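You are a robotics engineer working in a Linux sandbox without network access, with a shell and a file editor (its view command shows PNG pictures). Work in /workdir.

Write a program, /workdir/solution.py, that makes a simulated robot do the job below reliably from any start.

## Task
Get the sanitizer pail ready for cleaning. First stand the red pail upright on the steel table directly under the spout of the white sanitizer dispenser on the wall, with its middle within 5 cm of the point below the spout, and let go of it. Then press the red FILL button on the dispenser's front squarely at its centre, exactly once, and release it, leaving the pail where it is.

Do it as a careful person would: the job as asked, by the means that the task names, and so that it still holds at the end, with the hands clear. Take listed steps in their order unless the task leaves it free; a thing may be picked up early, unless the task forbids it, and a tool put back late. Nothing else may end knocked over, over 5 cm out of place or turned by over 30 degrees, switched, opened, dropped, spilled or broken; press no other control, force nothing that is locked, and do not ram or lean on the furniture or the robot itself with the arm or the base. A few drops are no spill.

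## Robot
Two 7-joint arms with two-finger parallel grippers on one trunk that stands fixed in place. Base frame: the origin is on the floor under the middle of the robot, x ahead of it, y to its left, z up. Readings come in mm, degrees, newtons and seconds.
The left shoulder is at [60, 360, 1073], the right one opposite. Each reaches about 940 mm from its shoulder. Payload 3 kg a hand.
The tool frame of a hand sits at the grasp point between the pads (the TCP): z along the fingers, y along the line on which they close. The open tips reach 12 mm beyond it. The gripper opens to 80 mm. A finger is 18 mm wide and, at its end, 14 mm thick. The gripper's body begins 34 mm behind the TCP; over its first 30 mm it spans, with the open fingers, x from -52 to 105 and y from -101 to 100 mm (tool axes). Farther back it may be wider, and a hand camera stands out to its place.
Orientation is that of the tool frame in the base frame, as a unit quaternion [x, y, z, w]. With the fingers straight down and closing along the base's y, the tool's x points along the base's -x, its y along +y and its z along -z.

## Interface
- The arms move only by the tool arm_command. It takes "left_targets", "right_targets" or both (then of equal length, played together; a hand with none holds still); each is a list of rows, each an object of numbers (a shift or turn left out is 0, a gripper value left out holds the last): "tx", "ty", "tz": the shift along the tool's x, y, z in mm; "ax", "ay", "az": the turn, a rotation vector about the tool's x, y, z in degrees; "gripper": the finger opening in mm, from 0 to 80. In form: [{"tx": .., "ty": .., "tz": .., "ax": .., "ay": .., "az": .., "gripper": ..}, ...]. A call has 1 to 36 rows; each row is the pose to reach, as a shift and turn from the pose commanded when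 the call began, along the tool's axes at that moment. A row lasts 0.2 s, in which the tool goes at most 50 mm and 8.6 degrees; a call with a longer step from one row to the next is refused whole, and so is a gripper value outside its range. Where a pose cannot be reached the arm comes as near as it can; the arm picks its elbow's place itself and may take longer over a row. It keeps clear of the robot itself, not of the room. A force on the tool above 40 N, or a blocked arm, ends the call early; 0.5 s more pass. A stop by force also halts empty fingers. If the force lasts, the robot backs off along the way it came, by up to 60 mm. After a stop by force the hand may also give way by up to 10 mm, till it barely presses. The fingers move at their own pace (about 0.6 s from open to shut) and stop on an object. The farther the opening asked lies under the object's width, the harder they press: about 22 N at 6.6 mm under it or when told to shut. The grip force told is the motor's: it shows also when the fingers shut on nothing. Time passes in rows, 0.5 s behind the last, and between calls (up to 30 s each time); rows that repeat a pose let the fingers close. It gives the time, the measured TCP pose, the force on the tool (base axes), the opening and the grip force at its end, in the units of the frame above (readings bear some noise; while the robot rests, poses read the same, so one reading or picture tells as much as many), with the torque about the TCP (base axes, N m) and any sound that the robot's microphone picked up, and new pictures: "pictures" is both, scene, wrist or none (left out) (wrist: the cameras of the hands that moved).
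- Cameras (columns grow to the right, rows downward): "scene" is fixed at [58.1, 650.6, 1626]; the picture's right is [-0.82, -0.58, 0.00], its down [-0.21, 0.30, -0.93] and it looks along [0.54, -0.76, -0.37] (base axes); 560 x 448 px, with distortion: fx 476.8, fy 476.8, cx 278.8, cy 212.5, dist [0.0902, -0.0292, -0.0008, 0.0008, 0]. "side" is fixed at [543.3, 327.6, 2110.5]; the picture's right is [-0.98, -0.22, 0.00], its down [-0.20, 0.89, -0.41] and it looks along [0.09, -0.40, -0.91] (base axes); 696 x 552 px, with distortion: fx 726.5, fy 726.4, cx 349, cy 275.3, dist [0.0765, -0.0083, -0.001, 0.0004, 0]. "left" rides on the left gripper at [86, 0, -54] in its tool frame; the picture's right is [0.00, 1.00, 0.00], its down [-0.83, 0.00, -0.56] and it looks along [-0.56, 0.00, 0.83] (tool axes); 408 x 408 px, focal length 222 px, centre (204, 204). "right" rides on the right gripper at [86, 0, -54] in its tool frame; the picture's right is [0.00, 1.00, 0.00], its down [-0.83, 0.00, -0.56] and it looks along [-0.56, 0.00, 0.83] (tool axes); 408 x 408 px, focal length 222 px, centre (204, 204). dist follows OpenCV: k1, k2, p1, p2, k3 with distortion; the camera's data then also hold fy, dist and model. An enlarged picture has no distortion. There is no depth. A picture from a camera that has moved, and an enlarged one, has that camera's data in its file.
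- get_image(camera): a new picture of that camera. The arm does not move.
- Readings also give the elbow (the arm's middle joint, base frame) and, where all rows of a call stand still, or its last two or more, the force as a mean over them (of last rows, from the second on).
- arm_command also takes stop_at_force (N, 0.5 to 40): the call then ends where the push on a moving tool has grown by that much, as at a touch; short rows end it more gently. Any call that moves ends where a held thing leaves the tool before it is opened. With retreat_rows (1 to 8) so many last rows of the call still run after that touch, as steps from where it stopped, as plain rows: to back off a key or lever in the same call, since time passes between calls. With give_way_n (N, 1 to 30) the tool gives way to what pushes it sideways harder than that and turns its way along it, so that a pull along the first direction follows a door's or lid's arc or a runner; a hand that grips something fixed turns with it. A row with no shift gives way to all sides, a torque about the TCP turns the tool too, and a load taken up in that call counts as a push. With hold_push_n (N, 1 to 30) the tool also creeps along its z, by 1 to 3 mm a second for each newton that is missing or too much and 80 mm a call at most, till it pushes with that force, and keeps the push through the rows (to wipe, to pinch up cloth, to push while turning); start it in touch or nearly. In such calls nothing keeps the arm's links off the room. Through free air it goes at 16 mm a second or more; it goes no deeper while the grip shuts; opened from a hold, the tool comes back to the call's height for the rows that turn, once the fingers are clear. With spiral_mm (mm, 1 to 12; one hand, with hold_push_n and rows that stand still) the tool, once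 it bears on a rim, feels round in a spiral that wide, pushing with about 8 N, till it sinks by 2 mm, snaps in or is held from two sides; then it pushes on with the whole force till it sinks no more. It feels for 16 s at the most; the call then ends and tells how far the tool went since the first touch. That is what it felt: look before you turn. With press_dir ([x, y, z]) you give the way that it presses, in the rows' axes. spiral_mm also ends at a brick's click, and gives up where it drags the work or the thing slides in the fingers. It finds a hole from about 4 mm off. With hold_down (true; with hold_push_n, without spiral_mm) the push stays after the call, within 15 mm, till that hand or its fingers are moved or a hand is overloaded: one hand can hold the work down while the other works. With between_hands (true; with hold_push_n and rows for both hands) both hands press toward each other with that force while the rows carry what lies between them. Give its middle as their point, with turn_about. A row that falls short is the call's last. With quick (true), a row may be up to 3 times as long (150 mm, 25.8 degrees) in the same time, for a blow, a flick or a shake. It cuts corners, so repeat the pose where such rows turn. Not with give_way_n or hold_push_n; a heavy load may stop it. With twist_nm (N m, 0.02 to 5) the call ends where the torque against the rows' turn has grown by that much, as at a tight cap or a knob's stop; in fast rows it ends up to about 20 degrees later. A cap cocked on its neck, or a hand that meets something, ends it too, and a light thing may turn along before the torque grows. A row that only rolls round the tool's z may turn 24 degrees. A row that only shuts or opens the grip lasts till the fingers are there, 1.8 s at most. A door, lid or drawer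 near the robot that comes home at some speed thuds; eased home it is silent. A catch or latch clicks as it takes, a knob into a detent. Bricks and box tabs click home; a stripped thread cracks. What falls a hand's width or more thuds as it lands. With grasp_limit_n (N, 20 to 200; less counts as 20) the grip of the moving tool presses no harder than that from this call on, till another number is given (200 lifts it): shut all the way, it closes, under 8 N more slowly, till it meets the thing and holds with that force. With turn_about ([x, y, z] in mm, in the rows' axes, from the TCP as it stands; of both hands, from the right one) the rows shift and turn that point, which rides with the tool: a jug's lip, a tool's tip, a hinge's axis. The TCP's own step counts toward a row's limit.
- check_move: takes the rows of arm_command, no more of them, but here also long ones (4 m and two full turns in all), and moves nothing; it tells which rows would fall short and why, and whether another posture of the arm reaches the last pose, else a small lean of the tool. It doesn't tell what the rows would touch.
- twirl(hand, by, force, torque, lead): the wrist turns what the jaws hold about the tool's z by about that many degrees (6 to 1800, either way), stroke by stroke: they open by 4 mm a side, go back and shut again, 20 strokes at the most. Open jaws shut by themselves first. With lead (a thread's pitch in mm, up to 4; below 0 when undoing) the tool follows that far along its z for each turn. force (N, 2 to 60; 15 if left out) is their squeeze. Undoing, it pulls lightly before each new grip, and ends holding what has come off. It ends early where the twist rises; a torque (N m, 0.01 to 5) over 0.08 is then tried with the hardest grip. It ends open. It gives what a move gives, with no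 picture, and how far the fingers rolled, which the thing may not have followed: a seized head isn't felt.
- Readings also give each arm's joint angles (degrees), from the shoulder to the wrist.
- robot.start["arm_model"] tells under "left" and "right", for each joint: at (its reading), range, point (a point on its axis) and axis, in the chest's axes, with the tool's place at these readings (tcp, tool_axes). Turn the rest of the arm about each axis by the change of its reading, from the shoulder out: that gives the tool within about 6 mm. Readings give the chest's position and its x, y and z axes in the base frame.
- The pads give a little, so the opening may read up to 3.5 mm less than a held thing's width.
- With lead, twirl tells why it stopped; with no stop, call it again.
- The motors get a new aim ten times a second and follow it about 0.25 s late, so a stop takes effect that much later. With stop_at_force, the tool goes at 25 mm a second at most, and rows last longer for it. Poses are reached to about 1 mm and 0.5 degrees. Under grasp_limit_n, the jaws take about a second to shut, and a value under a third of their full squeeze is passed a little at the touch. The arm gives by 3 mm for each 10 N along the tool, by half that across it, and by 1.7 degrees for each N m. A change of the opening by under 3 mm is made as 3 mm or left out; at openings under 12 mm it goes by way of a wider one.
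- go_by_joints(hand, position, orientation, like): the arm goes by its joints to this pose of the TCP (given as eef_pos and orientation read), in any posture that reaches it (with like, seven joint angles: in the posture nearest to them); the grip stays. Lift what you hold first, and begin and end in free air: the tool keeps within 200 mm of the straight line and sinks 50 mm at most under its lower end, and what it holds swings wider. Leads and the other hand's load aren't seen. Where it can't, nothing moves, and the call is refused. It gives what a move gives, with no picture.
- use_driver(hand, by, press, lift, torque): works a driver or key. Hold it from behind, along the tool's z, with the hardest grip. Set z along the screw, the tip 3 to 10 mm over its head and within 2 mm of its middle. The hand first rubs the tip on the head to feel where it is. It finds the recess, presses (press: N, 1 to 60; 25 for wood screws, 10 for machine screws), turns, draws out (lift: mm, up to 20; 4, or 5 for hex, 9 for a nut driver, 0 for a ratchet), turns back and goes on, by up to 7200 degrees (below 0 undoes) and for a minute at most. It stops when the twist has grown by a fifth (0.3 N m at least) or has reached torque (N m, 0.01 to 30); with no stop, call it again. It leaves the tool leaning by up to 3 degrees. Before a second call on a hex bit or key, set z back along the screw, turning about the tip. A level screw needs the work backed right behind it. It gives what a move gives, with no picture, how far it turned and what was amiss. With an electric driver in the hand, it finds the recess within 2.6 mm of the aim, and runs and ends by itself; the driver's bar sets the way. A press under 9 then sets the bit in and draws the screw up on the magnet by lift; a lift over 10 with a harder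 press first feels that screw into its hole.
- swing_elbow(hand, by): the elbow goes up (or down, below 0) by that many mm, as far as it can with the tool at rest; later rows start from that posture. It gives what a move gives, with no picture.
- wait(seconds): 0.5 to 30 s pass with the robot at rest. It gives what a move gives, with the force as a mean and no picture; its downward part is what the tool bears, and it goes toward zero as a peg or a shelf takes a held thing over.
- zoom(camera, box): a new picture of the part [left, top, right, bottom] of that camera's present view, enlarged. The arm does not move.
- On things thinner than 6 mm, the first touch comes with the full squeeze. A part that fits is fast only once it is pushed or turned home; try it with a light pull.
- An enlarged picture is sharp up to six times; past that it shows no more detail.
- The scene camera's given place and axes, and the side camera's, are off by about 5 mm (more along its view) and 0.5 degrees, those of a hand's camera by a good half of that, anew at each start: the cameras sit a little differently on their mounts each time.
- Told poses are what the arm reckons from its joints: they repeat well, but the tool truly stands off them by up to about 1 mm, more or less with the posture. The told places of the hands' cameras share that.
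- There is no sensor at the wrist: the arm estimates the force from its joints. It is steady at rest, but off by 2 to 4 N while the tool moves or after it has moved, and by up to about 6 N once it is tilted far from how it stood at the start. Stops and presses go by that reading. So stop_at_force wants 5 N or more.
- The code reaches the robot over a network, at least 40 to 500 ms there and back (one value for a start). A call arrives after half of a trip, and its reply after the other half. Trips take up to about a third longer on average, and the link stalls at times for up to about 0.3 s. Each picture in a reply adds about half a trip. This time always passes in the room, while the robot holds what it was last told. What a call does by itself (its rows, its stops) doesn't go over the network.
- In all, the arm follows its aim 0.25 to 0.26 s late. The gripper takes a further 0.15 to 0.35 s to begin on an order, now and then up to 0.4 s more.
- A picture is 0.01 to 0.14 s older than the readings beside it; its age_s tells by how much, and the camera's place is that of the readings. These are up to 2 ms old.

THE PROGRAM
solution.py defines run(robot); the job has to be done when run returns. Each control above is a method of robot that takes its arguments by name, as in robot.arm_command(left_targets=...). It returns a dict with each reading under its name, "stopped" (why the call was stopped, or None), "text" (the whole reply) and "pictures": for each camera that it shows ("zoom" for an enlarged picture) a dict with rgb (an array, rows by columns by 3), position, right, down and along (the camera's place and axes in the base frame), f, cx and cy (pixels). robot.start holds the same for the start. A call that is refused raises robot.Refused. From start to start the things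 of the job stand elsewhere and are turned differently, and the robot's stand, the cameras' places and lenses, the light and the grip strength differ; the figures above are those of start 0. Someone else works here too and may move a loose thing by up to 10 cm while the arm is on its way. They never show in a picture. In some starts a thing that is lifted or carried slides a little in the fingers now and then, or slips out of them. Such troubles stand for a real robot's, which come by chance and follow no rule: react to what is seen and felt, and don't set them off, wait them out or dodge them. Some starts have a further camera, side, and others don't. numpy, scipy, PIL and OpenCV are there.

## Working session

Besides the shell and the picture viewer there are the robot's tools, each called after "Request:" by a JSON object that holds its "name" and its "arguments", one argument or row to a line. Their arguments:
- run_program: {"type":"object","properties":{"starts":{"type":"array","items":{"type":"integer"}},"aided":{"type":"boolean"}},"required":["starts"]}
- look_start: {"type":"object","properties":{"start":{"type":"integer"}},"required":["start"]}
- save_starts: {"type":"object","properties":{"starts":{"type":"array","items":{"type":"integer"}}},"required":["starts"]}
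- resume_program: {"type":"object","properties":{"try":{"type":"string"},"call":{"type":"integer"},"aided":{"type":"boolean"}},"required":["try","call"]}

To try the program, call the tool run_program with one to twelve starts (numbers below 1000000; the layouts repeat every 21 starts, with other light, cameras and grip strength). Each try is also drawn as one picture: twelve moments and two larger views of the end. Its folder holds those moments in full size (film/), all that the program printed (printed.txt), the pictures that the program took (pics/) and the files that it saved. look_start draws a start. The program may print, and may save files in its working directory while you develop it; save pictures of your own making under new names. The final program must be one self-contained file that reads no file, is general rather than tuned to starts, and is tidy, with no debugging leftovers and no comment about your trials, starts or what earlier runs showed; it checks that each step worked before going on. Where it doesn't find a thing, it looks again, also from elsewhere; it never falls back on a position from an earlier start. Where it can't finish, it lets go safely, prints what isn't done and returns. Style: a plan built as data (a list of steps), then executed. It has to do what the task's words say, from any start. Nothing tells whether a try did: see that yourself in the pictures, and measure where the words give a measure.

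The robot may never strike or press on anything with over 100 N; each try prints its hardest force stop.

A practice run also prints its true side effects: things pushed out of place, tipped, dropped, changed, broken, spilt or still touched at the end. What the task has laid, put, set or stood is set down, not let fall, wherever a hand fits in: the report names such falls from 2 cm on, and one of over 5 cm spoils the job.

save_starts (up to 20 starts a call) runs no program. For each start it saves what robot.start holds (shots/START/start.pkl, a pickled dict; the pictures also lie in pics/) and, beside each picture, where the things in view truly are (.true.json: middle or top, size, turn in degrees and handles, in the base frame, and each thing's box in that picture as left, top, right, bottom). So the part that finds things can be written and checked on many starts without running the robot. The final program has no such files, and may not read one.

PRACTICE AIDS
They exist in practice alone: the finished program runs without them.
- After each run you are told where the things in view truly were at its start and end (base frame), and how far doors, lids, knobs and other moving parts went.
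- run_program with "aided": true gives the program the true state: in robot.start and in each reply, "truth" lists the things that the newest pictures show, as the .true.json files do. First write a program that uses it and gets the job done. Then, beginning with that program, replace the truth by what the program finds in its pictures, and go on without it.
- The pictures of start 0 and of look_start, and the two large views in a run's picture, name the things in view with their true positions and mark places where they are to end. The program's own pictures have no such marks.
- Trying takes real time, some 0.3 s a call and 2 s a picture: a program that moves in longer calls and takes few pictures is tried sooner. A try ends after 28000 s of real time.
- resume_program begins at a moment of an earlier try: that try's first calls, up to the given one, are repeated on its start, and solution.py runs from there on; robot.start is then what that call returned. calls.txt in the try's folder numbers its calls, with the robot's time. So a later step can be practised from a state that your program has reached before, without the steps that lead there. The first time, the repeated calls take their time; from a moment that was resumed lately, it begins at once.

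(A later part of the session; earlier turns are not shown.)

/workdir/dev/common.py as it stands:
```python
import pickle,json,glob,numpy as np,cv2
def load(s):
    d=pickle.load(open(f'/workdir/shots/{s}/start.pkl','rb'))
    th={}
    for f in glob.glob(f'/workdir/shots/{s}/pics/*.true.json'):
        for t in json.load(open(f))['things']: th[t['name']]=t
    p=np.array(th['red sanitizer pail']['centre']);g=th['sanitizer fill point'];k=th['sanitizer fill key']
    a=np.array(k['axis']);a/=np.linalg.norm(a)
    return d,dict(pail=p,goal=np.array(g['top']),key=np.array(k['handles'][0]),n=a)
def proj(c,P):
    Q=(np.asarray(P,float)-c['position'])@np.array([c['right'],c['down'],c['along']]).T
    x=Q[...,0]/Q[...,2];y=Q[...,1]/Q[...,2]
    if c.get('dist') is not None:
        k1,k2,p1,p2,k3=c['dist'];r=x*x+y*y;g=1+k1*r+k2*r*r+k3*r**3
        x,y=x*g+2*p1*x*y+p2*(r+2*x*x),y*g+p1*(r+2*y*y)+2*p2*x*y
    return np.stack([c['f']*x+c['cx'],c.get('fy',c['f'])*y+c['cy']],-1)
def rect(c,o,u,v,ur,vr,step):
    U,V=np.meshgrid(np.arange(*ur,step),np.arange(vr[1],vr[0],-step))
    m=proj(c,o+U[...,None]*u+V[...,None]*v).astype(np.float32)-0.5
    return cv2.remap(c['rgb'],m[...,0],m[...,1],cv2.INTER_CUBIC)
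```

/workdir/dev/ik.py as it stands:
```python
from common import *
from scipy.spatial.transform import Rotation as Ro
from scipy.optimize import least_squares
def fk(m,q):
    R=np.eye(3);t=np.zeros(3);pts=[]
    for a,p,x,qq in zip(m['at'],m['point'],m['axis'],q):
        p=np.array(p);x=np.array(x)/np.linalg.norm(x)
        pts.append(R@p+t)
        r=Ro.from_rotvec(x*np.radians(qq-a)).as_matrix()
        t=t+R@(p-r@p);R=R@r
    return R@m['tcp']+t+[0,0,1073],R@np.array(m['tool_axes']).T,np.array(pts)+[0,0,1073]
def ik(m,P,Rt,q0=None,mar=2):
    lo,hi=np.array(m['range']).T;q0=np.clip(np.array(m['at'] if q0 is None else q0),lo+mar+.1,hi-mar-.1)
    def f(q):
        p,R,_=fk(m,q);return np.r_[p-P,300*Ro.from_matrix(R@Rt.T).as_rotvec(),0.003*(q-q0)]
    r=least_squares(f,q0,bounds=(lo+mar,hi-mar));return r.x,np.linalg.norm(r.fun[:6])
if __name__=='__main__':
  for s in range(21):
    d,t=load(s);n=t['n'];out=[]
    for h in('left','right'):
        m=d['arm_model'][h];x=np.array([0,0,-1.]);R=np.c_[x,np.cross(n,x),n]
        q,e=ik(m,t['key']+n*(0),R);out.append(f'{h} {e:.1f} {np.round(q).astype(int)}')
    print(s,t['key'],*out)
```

View /workdir/dev/o.png

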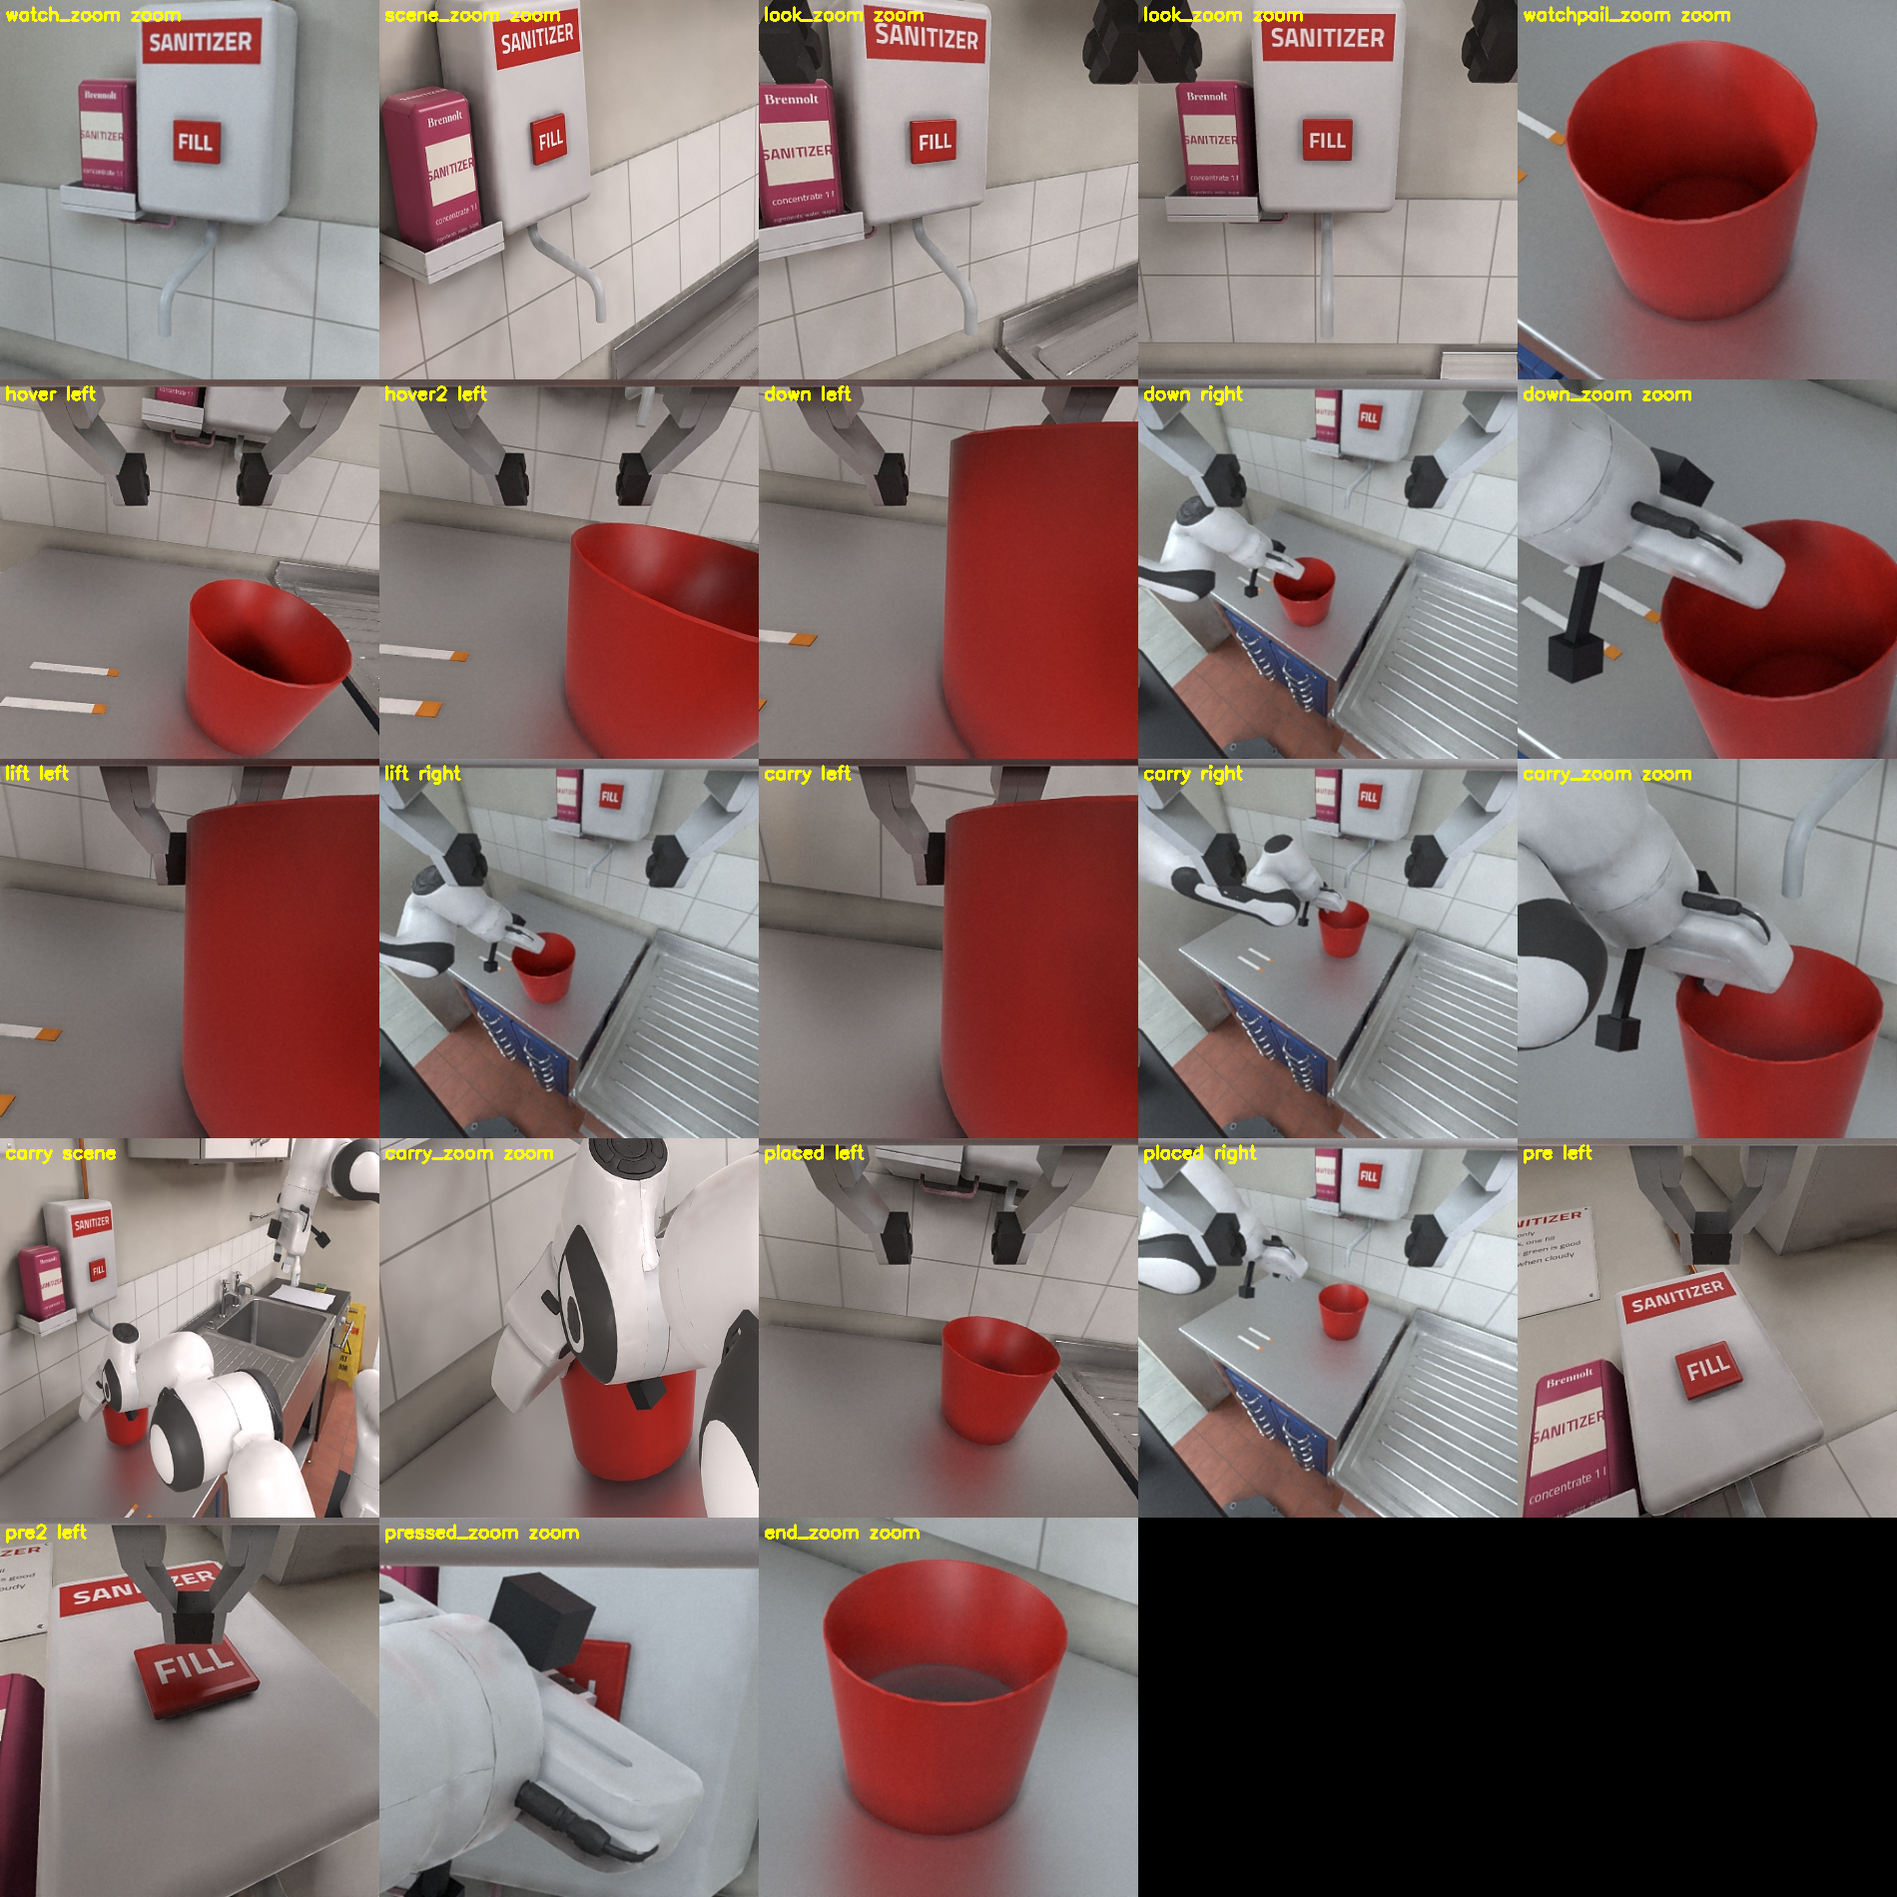

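```bash
cd /workdir/dev; cat > feas.py <<'E'
from ik import *
UP=np.array([0,0,1.])
def rot(a,d): a=np.array(a,float);return Ro.from_rotvec(a/np.linalg.norm(a)*np.radians(d)).as_matrix()
def grasp(c,head,side,tilt=30):
    l=np.cross(UP,head);R=rot(head,-8*side)@rot(l,-tilt)@np.c_[-head,l,-UP]
    return np.r_[c[:2],1028]+l*side*82.5,R
import sys
for s in (0,9,10,3,7,12,18,20):
    d,t=load(s);n=t['n'];m=d['arm_model']['left'];print('start',s,t['pail'],t['goal'])
    for nm,c in(('pail',t['pail']),('goal',t['goal'])):
      for side in(1,-1):
        out=[]
        for h in range(-90,91,30):
            P,R=grasp(c,rot(UP,h)@n,side);q=None
            q,e=ik(m,P,R,q0=[0,0,0,120,0,40,0]);_,_,pts=fk(m,q)
            out.append(f'{h:3d}:'+(f'ok q4={q[3]:3.0f} q6={q[5]:3.0f} d={np.linalg.norm(pts[4]-pts[0]):3.0f}' if e<1 else f'-- {e:5.0f}             '))
        print(nm,f'{side:2d}',' '.join(out))
E
python3 feas.py
```

```text
start 0 [562.  -1. 970.] [778.   6. 900.]
pail  1 -90:ok q4= 98 q6= 53 d=585 -60:ok q4=116 q6= 33 d=515 -30:ok q4=131 q6= 15 d=446   0:ok q4=138 q6= 16 d=412  30:ok q4=135 q6= 37 d=425  60:ok q4=125 q6= 56 d=474  90:ok q4=105 q6= 84 d=560
pail -1 -90:ok q4=137 q6= 27 d=416 -60:ok q4=136 q6= 12 d=419 -30:ok q4=123 q6= 26 d=484   0:ok q4=106 q6= 48 d=555  30:ok q4= 87 q6= 68 d=622  60:ok q4= 67 q6= 87 d=676  90:ok q4= 49 q6=105 d=706
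goal  1 -90:--    51              -60:ok q4= 47 q6= 60 d=708 -30:ok q4= 82 q6= 33 d=639   0:ok q4= 96 q6= 25 d=591  30:ok q4= 98 q6= 37 d=586  60:ok q4= 86 q6= 61 d=625  90:ok q4= 55 q6= 90 d=698
goal -1 -90:ok q4= 98 q6= 37 d=585 -60:ok q4= 98 q6= 25 d=587 -30:ok q4= 84 q6= 32 d=632   0:ok q4= 55 q6= 56 d=698  30:--    43               60:--    94               90:--   127             
start 9 [409. -23. 970.] [644. -63. 900.]
pail  1 -90:ok q4=128 q6= 42 d=460 -60:ok q4=142 q6= 23 d=390 -30:ok q4=155 q6= 10 d=322   0:ok q4=157 q6= 19 d=306  30:ok q4=150 q6= 41 d=346  60:ok q4=135 q6= 66 d=426  90:ok q4=114 q6= 98 d=521
pail -1 -90:ok q4=156 q6= 13 d=316 -60:ok q4=149 q6= 12 d=351 -30:ok q4=134 q6= 34 d=430   0:ok q4=118 q6= 56 d=503  30:ok q4=104 q6= 73 d=564  60:ok q4= 94 q6= 84 d=601  90:ok q4= 88 q6=105 d=621
goal  1 -90:ok q4= 70 q6= 59 d=670 -60:ok q4= 95 q6= 34 d=597 -30:ok q4=111 q6= 19 d=534   0:ok q4=117 q6= 24 d=509  30:ok q4=113 q6= 46 d=528  60:ok q4=100 q6= 64 d=580  90:ok q4= 70 q6=100 d=669
goal -1 -90:ok q4=118 q6= 23 d=503 -60:ok q4=113 q6= 19 d=528 -30:ok q4= 97 q6= 34 d=589   0:ok q4= 74 q6= 57 d=659  30:--     6               60:--    50               90:--    72             
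start 10 [640.  66. 970.] [810.   1. 900.]
pail  1 -90:ok q4= 82 q6= 63 d=638 -60:ok q4=103 q6= 41 d=567 -30:ok q4=120 q6= 22 d=497   0:ok q4=131 q6= 14 d=446  30:ok q4=130 q6= 31 d=448  60:ok q4=123 q6= 49 d=481  90:ok q4=105 q6= 78 d=561
pail -1 -90:ok q4=130 q6= 35 d=451 -60:ok q4=132 q6= 15 d=442 -30:ok q4=121 q6= 21 d=490   0:ok q4=105 q6= 41 d=559  30:ok q4= 85 q6= 62 d=629  60:ok q4= 60 q6= 85 d=690  90:--     9             
goal  1 -90:--    79              -60:--    19              -30:ok q4= 68 q6= 39 d=673   0:ok q4= 87 q6= 28 d=624  30:ok q4= 90 q6= 38 d=614  60:ok q4= 78 q6= 62 d=650  90:--     2             
goal -1 -90:ok q4= 89 q6= 41 d=617 -60:ok q4= 89 q6= 29 d=616 -30:ok q4= 75 q6= 35 d=658   0:--     3               30:--    64               60:--   116               90:--   150             
start 3 [316. 422. 970.] [503. 559. 900.]
pail  1 -90:ok q4=162 q6= 52 d=280 -60:ok q4=172 q6= 50 d=224 -30:--    27                0:--    74               30:--    58               60:--    34               90:ok q4=167 q6= 89 d=253
pail -1 -90:--    61              -60:--    71              -30:--    23                0:ok q4=172 q6= 46 d=224  30:ok q4=161 q6= 54 d=287  60:ok q4=151 q6= 68 d=341  90:ok q4=146 q6= 76 d=368
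goal  1 -90:ok q4=118 q6= 63 d=506 -60:ok q4=132 q6= 44 d=438 -30:ok q4=148 q6= 20 d=358   0:ok q4=160 q6= 10 d=294  30:ok q4=163 q6= 19 d=276  60:ok q4=156 q6= 43 d=317  90:ok q4=143 q6= 61 d=386
goal -1 -90:ok q4=160 q6= 31 d=290 -60:ok q4=163 q6= 13 d=276 -30:ok q4=155 q6= 12 d=318   0:ok q4=141 q6= 32 d=395  30:ok q4=127 q6= 52 d=465  60:ok q4=113 q6= 67 d=526  90:ok q4=103 q6= 80 d=567
start 7 [453. 293. 970.] [570. 507. 900.]
pail  1 -90:ok q4=148 q6= 41 d=355 -60:ok q4=163 q6= 21 d=274 -30:ok q4=172 q6= 19 d=224   0:ok q4=172 q6= 47 d=224  30:ok q4=170 q6= 47 d=238  60:ok q4=156 q6= 66 d=317  90:ok q4=138 q6= 93 d=412
pail -1 -90:ok q4=172 q6= 35 d=224 -60:ok q4=170 q6= 16 d=237 -30:ok q4=157 q6= 27 d=307   0:ok q4=142 q6= 49 d=387  30:ok q4=132 q6= 59 d=441  60:ok q4=122 q6= 77 d=487  90:ok q4=118 q6= 90 d=505
goal  1 -90:ok q4=111 q6= 61 d=535 -60:ok q4=126 q6= 42 d=467 -30:ok q4=141 q6= 20 d=392   0:ok q4=153 q6= 10 d=331  30:ok q4=153 q6= 24 d=328  60:ok q4=145 q6= 49 d=371  90:ok q4=131 q6= 66 d=443
goal -1 -90:ok q4=154 q6= 26 d=327 -60:ok q4=154 q6= 11 d=323 -30:ok q4=145 q6= 16 d=375   0:ok q4=130 q6= 36 d=448  30:ok q4=115 q6= 55 d=517  60:ok q4=101 q6= 71 d=576  90:ok q4= 90 q6= 85 d=614
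start 12 [566. 342. 970.] [649. 505. 900.]
pail  1 -90:ok q4=123 q6= 51 d=481 -60:ok q4=138 q6= 31 d=409 -30:ok q4=153 q6= 11 d=333   0:ok q4=159 q6= 13 d=296  30:ok q4=156 q6= 32 d=312  60:ok q4=144 q6= 55 d=377  90:ok q4=127 q6= 79 d=466
pail -1 -90:ok q4=159 q6= 17 d=295 -60:ok q4=156 q6= 10 d=316 -30:ok q4=143 q6= 24 d=386   0:ok q4=128 q6= 46 d=460  30:ok q4=113 q6= 64 d=526  60:ok q4=101 q6= 78 d=575  90:ok q4= 94 q6= 88 d=599
goal  1 -90:ok q4= 92 q6= 64 d=606 -60:ok q4=110 q6= 45 d=538 -30:ok q4=126 q6= 24 d=467   0:ok q4=139 q6= 11 d=405  30:ok q4=139 q6= 28 d=405  60:ok q4=132 q6= 50 d=440  90:ok q4=117 q6= 71 d=511
goal -1 -90:ok q4=138 q6= 35 d=412 -60:ok q4=140 q6= 15 d=401 -30:ok q4=132 q6= 17 d=441   0:ok q4=117 q6= 36 d=511  30:ok q4= 99 q6= 55 d=581  60:ok q4= 80 q6= 75 d=643  90:ok q4= 62 q6= 95 d=685
start 18 [386. 371. 970.] [552. 513. 900.]
pail  1 -90:ok q4=154 q6= 47 d=323 -60:ok q4=168 q6= 33 d=249 -30:--     1                0:--    37               30:--    27               60:ok q4=172 q6= 69 d=224  90:ok q4=157 q6= 82 d=307
pail -1 -90:--    33              -60:--    28              -30:ok q4=172 q6= 37 d=224   0:ok q4=162 q6= 38 d=280  30:ok q4=149 q6= 56 d=352  60:ok q4=139 q6= 71 d=405  90:ok q4=135 q6= 77 d=427
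goal  1 -90:ok q4=112 q6= 64 d=532 -60:ok q4=127 q6= 45 d=465 -30:ok q4=142 q6= 23 d=390   0:ok q4=155 q6=  9 d=322  30:ok q4=157 q6= 19 d=307  60:ok q4=150 q6= 45 d=346  90:ok q4=138 q6= 61 d=412
goal -1 -90:ok q4=155 q6= 30 d=317 -60:ok q4=158 q6= 12 d=304 -30:ok q4=150 q6= 13 d=346   0:ok q4=136 q6= 32 d=421  30:ok q4=121 q6= 52 d=492  60:ok q4=107 q6= 68 d=553  90:ok q4= 96 q6= 82 d=595
start 20 [447. 421. 970.] [520. 623. 900.]
pail  1 -90:ok q4=145 q6= 46 d=372 -60:ok q4=160 q6= 25 d=291 -30:ok q4=172 q6= 16 d=224   0:ok q4=172 q6= 51 d=224  30:ok q4=172 q6= 49 d=224  60:ok q4=162 q6= 60 d=283  90:ok q4=145 q6= 82 d=374
pail -1 -90:ok q4=172 q6= 58 d=224 -60:ok q4=172 q6= 20 d=224 -30:ok q4=163 q6= 23 d=276   0:ok q4=148 q6= 43 d=358  30:ok q4=135 q6= 62 d=425  60:ok q4=126 q6= 70 d=467  90:ok q4=120 q6= 85 d=495
goal  1 -90:ok q4=109 q6= 65 d=546 -60:ok q4=124 q6= 46 d=479 -30:ok q4=139 q6= 23 d=404   0:ok q4=152 q6= 10 d=336  30:ok q4=154 q6= 22 d=328  60:ok q4=147 q6= 47 d=363  90:ok q4=135 q6= 61 d=425
goal -1 -90:ok q4=153 q6= 29 d=331 -60:ok q4=155 q6= 12 d=318 -30:ok q4=147 q6= 13 d=362   0:ok q4=133 q6= 33 d=435  30:ok q4=118 q6= 51 d=504  60:ok q4=104 q6= 68 d=565  90:ok q4= 92 q6= 83 d=608
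```

```bash
cd /workdir/dev; cat > col.py <<'E'
from common import *
def redness(rgb):
    f=cv2.GaussianBlur(rgb.astype(np.float32),(0,0),0.8); r,g,b=f[...,0],f[...,1],f[...,2]
    return (r-np.maximum(g,b))/(r+12)
ims=[]
for s in range(40):
    d,t=load(s);out=[]
    for c,p in d['pictures'].items():
        a=np.linspace(0,6.283,40);c0=t['pail']
        M=np.r_[np.c_[c0[0]+85*np.cos(a),c0[1]+85*np.sin(a),a*0+1040],np.c_[c0[0]+64*np.cos(a),c0[1]+64*np.sin(a),a*0+900]]
        m=np.zeros(p['rgb'].shape[:2],np.uint8);cv2.fillConvexPoly(m,cv2.convexHull(proj(p,M).round().astype(np.int32)),1)
        R=redness(p['rgb']);inn=cv2.erode(m,np.ones((9,9)))>0
        if c in('left','right') and inn.sum()>50:
            fl=R[30:70,20:120];out.append(f'{c} pail {np.percentile(R[inn],[1,10,50,90]).round(2)} floor {np.percentile(fl,[50,99]).round(2)}')
        if s in(1,3,7,9,10,13,17,29) and c in('left','scene'):
            v=np.zeros(R.shape+(3,),np.uint8);v[R>.35]=(90,90,90);v[R>.45]=(255,0,0);v[R>.55]=(0,255,0);v[R>.65]=(0,0,255);ims.append(cv2.resize(v,(400,400),interpolation=0))
    if s%2==0:print(s,*out)
cv2.imwrite('o.png',np.vstack([np.hstack(ims[i:i+4]) for i in range(0,16,4)]))
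E
python3 col.py; cat ../runs/003_start0/pics/004_zoom.json; sed -n 60,75p ../runs/003_start0/calls.txt | cut -c1-200
```

```text
0 right pail [0.52 0.59 0.75 0.78] floor [0.29 0.31] left pail [0.57 0.63 0.77 0.8 ] floor [0.34 0.36]
2 right pail [0.55 0.6  0.77 0.8 ] floor [0.32 0.35] left pail [0.58 0.64 0.77 0.81] floor [0.32 0.34]
4 right pail [0.55 0.62 0.77 0.8 ] floor [0.33 0.35] left pail [0.59 0.65 0.77 0.81] floor [0.34 0.36]
6 right pail [0.53 0.6  0.76 0.79] floor [0.31 0.34] left pail [0.54 0.64 0.76 0.79] floor [0.32 0.34]
8 right pail [0.57 0.63 0.79 0.81] floor [0.38 0.4 ] left pail [0.54 0.61 0.78 0.81] floor [0.32 0.35]
10 right pail [0.57 0.62 0.76 0.8 ] floor [0.32 0.35] left pail [0.58 0.67 0.77 0.81] floor [0.34 0.36]
12 right pail [0.56 0.64 0.76 0.79] floor [0.31 0.33] left pail [0.56 0.6  0.76 0.79] floor [0.28 0.31]
14 right pail [0.56 0.62 0.78 0.8 ] floor [0.33 0.36] left pail [0.61 0.65 0.77 0.8 ] floor [0.34 0.35]
16 right pail [0.61 0.67 0.76 0.81] floor [0.37 0.39] left pail [0.58 0.66 0.78 0.81] floor [0.34 0.36]
18 left pail [0.54 0.71 0.77 0.8 ] floor [0.   0.01]
20 right pail [0.57 0.65 0.76 0.79] floor [0.3  0.32] left pail [0.52 0.68 0.76 0.79] floor [0.27 0.3 ]
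22 right pail [0.55 0.7  0.77 0.79] floor [0.31 0.34] left pail [0.57 0.62 0.76 0.8 ] floor [0.29 0.32]
24 left pail [0.68 0.7  0.75 0.79] floor [0.02 0.32]
26 right pail [0.56 0.62 0.77 0.8 ] floor [0.34 0.37] left pail [0.61 0.65 0.76 0.79] floor [0.33 0.35]
28 right pail [0.56 0.64 0.78 0.8 ] floor [0.34 0.36] left pail [0.55 0.68 0.76 0.8 ] floor [0.32 0.35]
30 right pail [0.53 0.71 0.76 0.8 ] floor [0.34 0.36] left pail [0.53 0.67 0.75 0.79] floor [0.33 0.39]
32 right pail [0.52 0.61 0.77 0.8 ] floor [0.31 0.34] left pail [0.54 0.6  0.76 0.81] floor [0.28 0.3 ]
34 right pail [0.53 0.61 0.78 0.8 ] floor [0.33 0.36] left pail [0.57 0.63 0.77 0.81] floor [0.32 0.35]
36 right pail [0.55 0.71 0.79 0.81] floor [0.36 0.38] left pail [0.59 0.66 0.78 0.81] floor [0.36 0.38]
38 right pail [0.55 0.63 0.79 0.81] floor [0.35 0.37] left pail [0.57 0.64 0.77 0.82] floor [0.32 0.35]
{"position": [279.7, -270.0, 1449.5], "right": [-0.4501, 0.8929, 0.0018], "down": [0.2007, 0.0992, 0.9747], "along": [0.8701, 0.439, -0.2238], "f": 585.0, "cx": 205.3, "cy": 202.7, "age_s": 0.079}60 43.3 s check_move
61 45.3 s arm_command
62 45.4 s get_image
63 45.6 s check_move
64 48.8 s arm_command
65 50.0 s arm_command
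66 51.2 s arm_command
67 52.4 s arm_command
68 53.6 s arm_command
69 54.7 s arm_command
70 55.9 s arm_command
71 57.1 s arm_command
72 58.4 s arm_command
73 59.6 s arm_command
74 60.8 s arm_command
75 62.0 s arm_command
```

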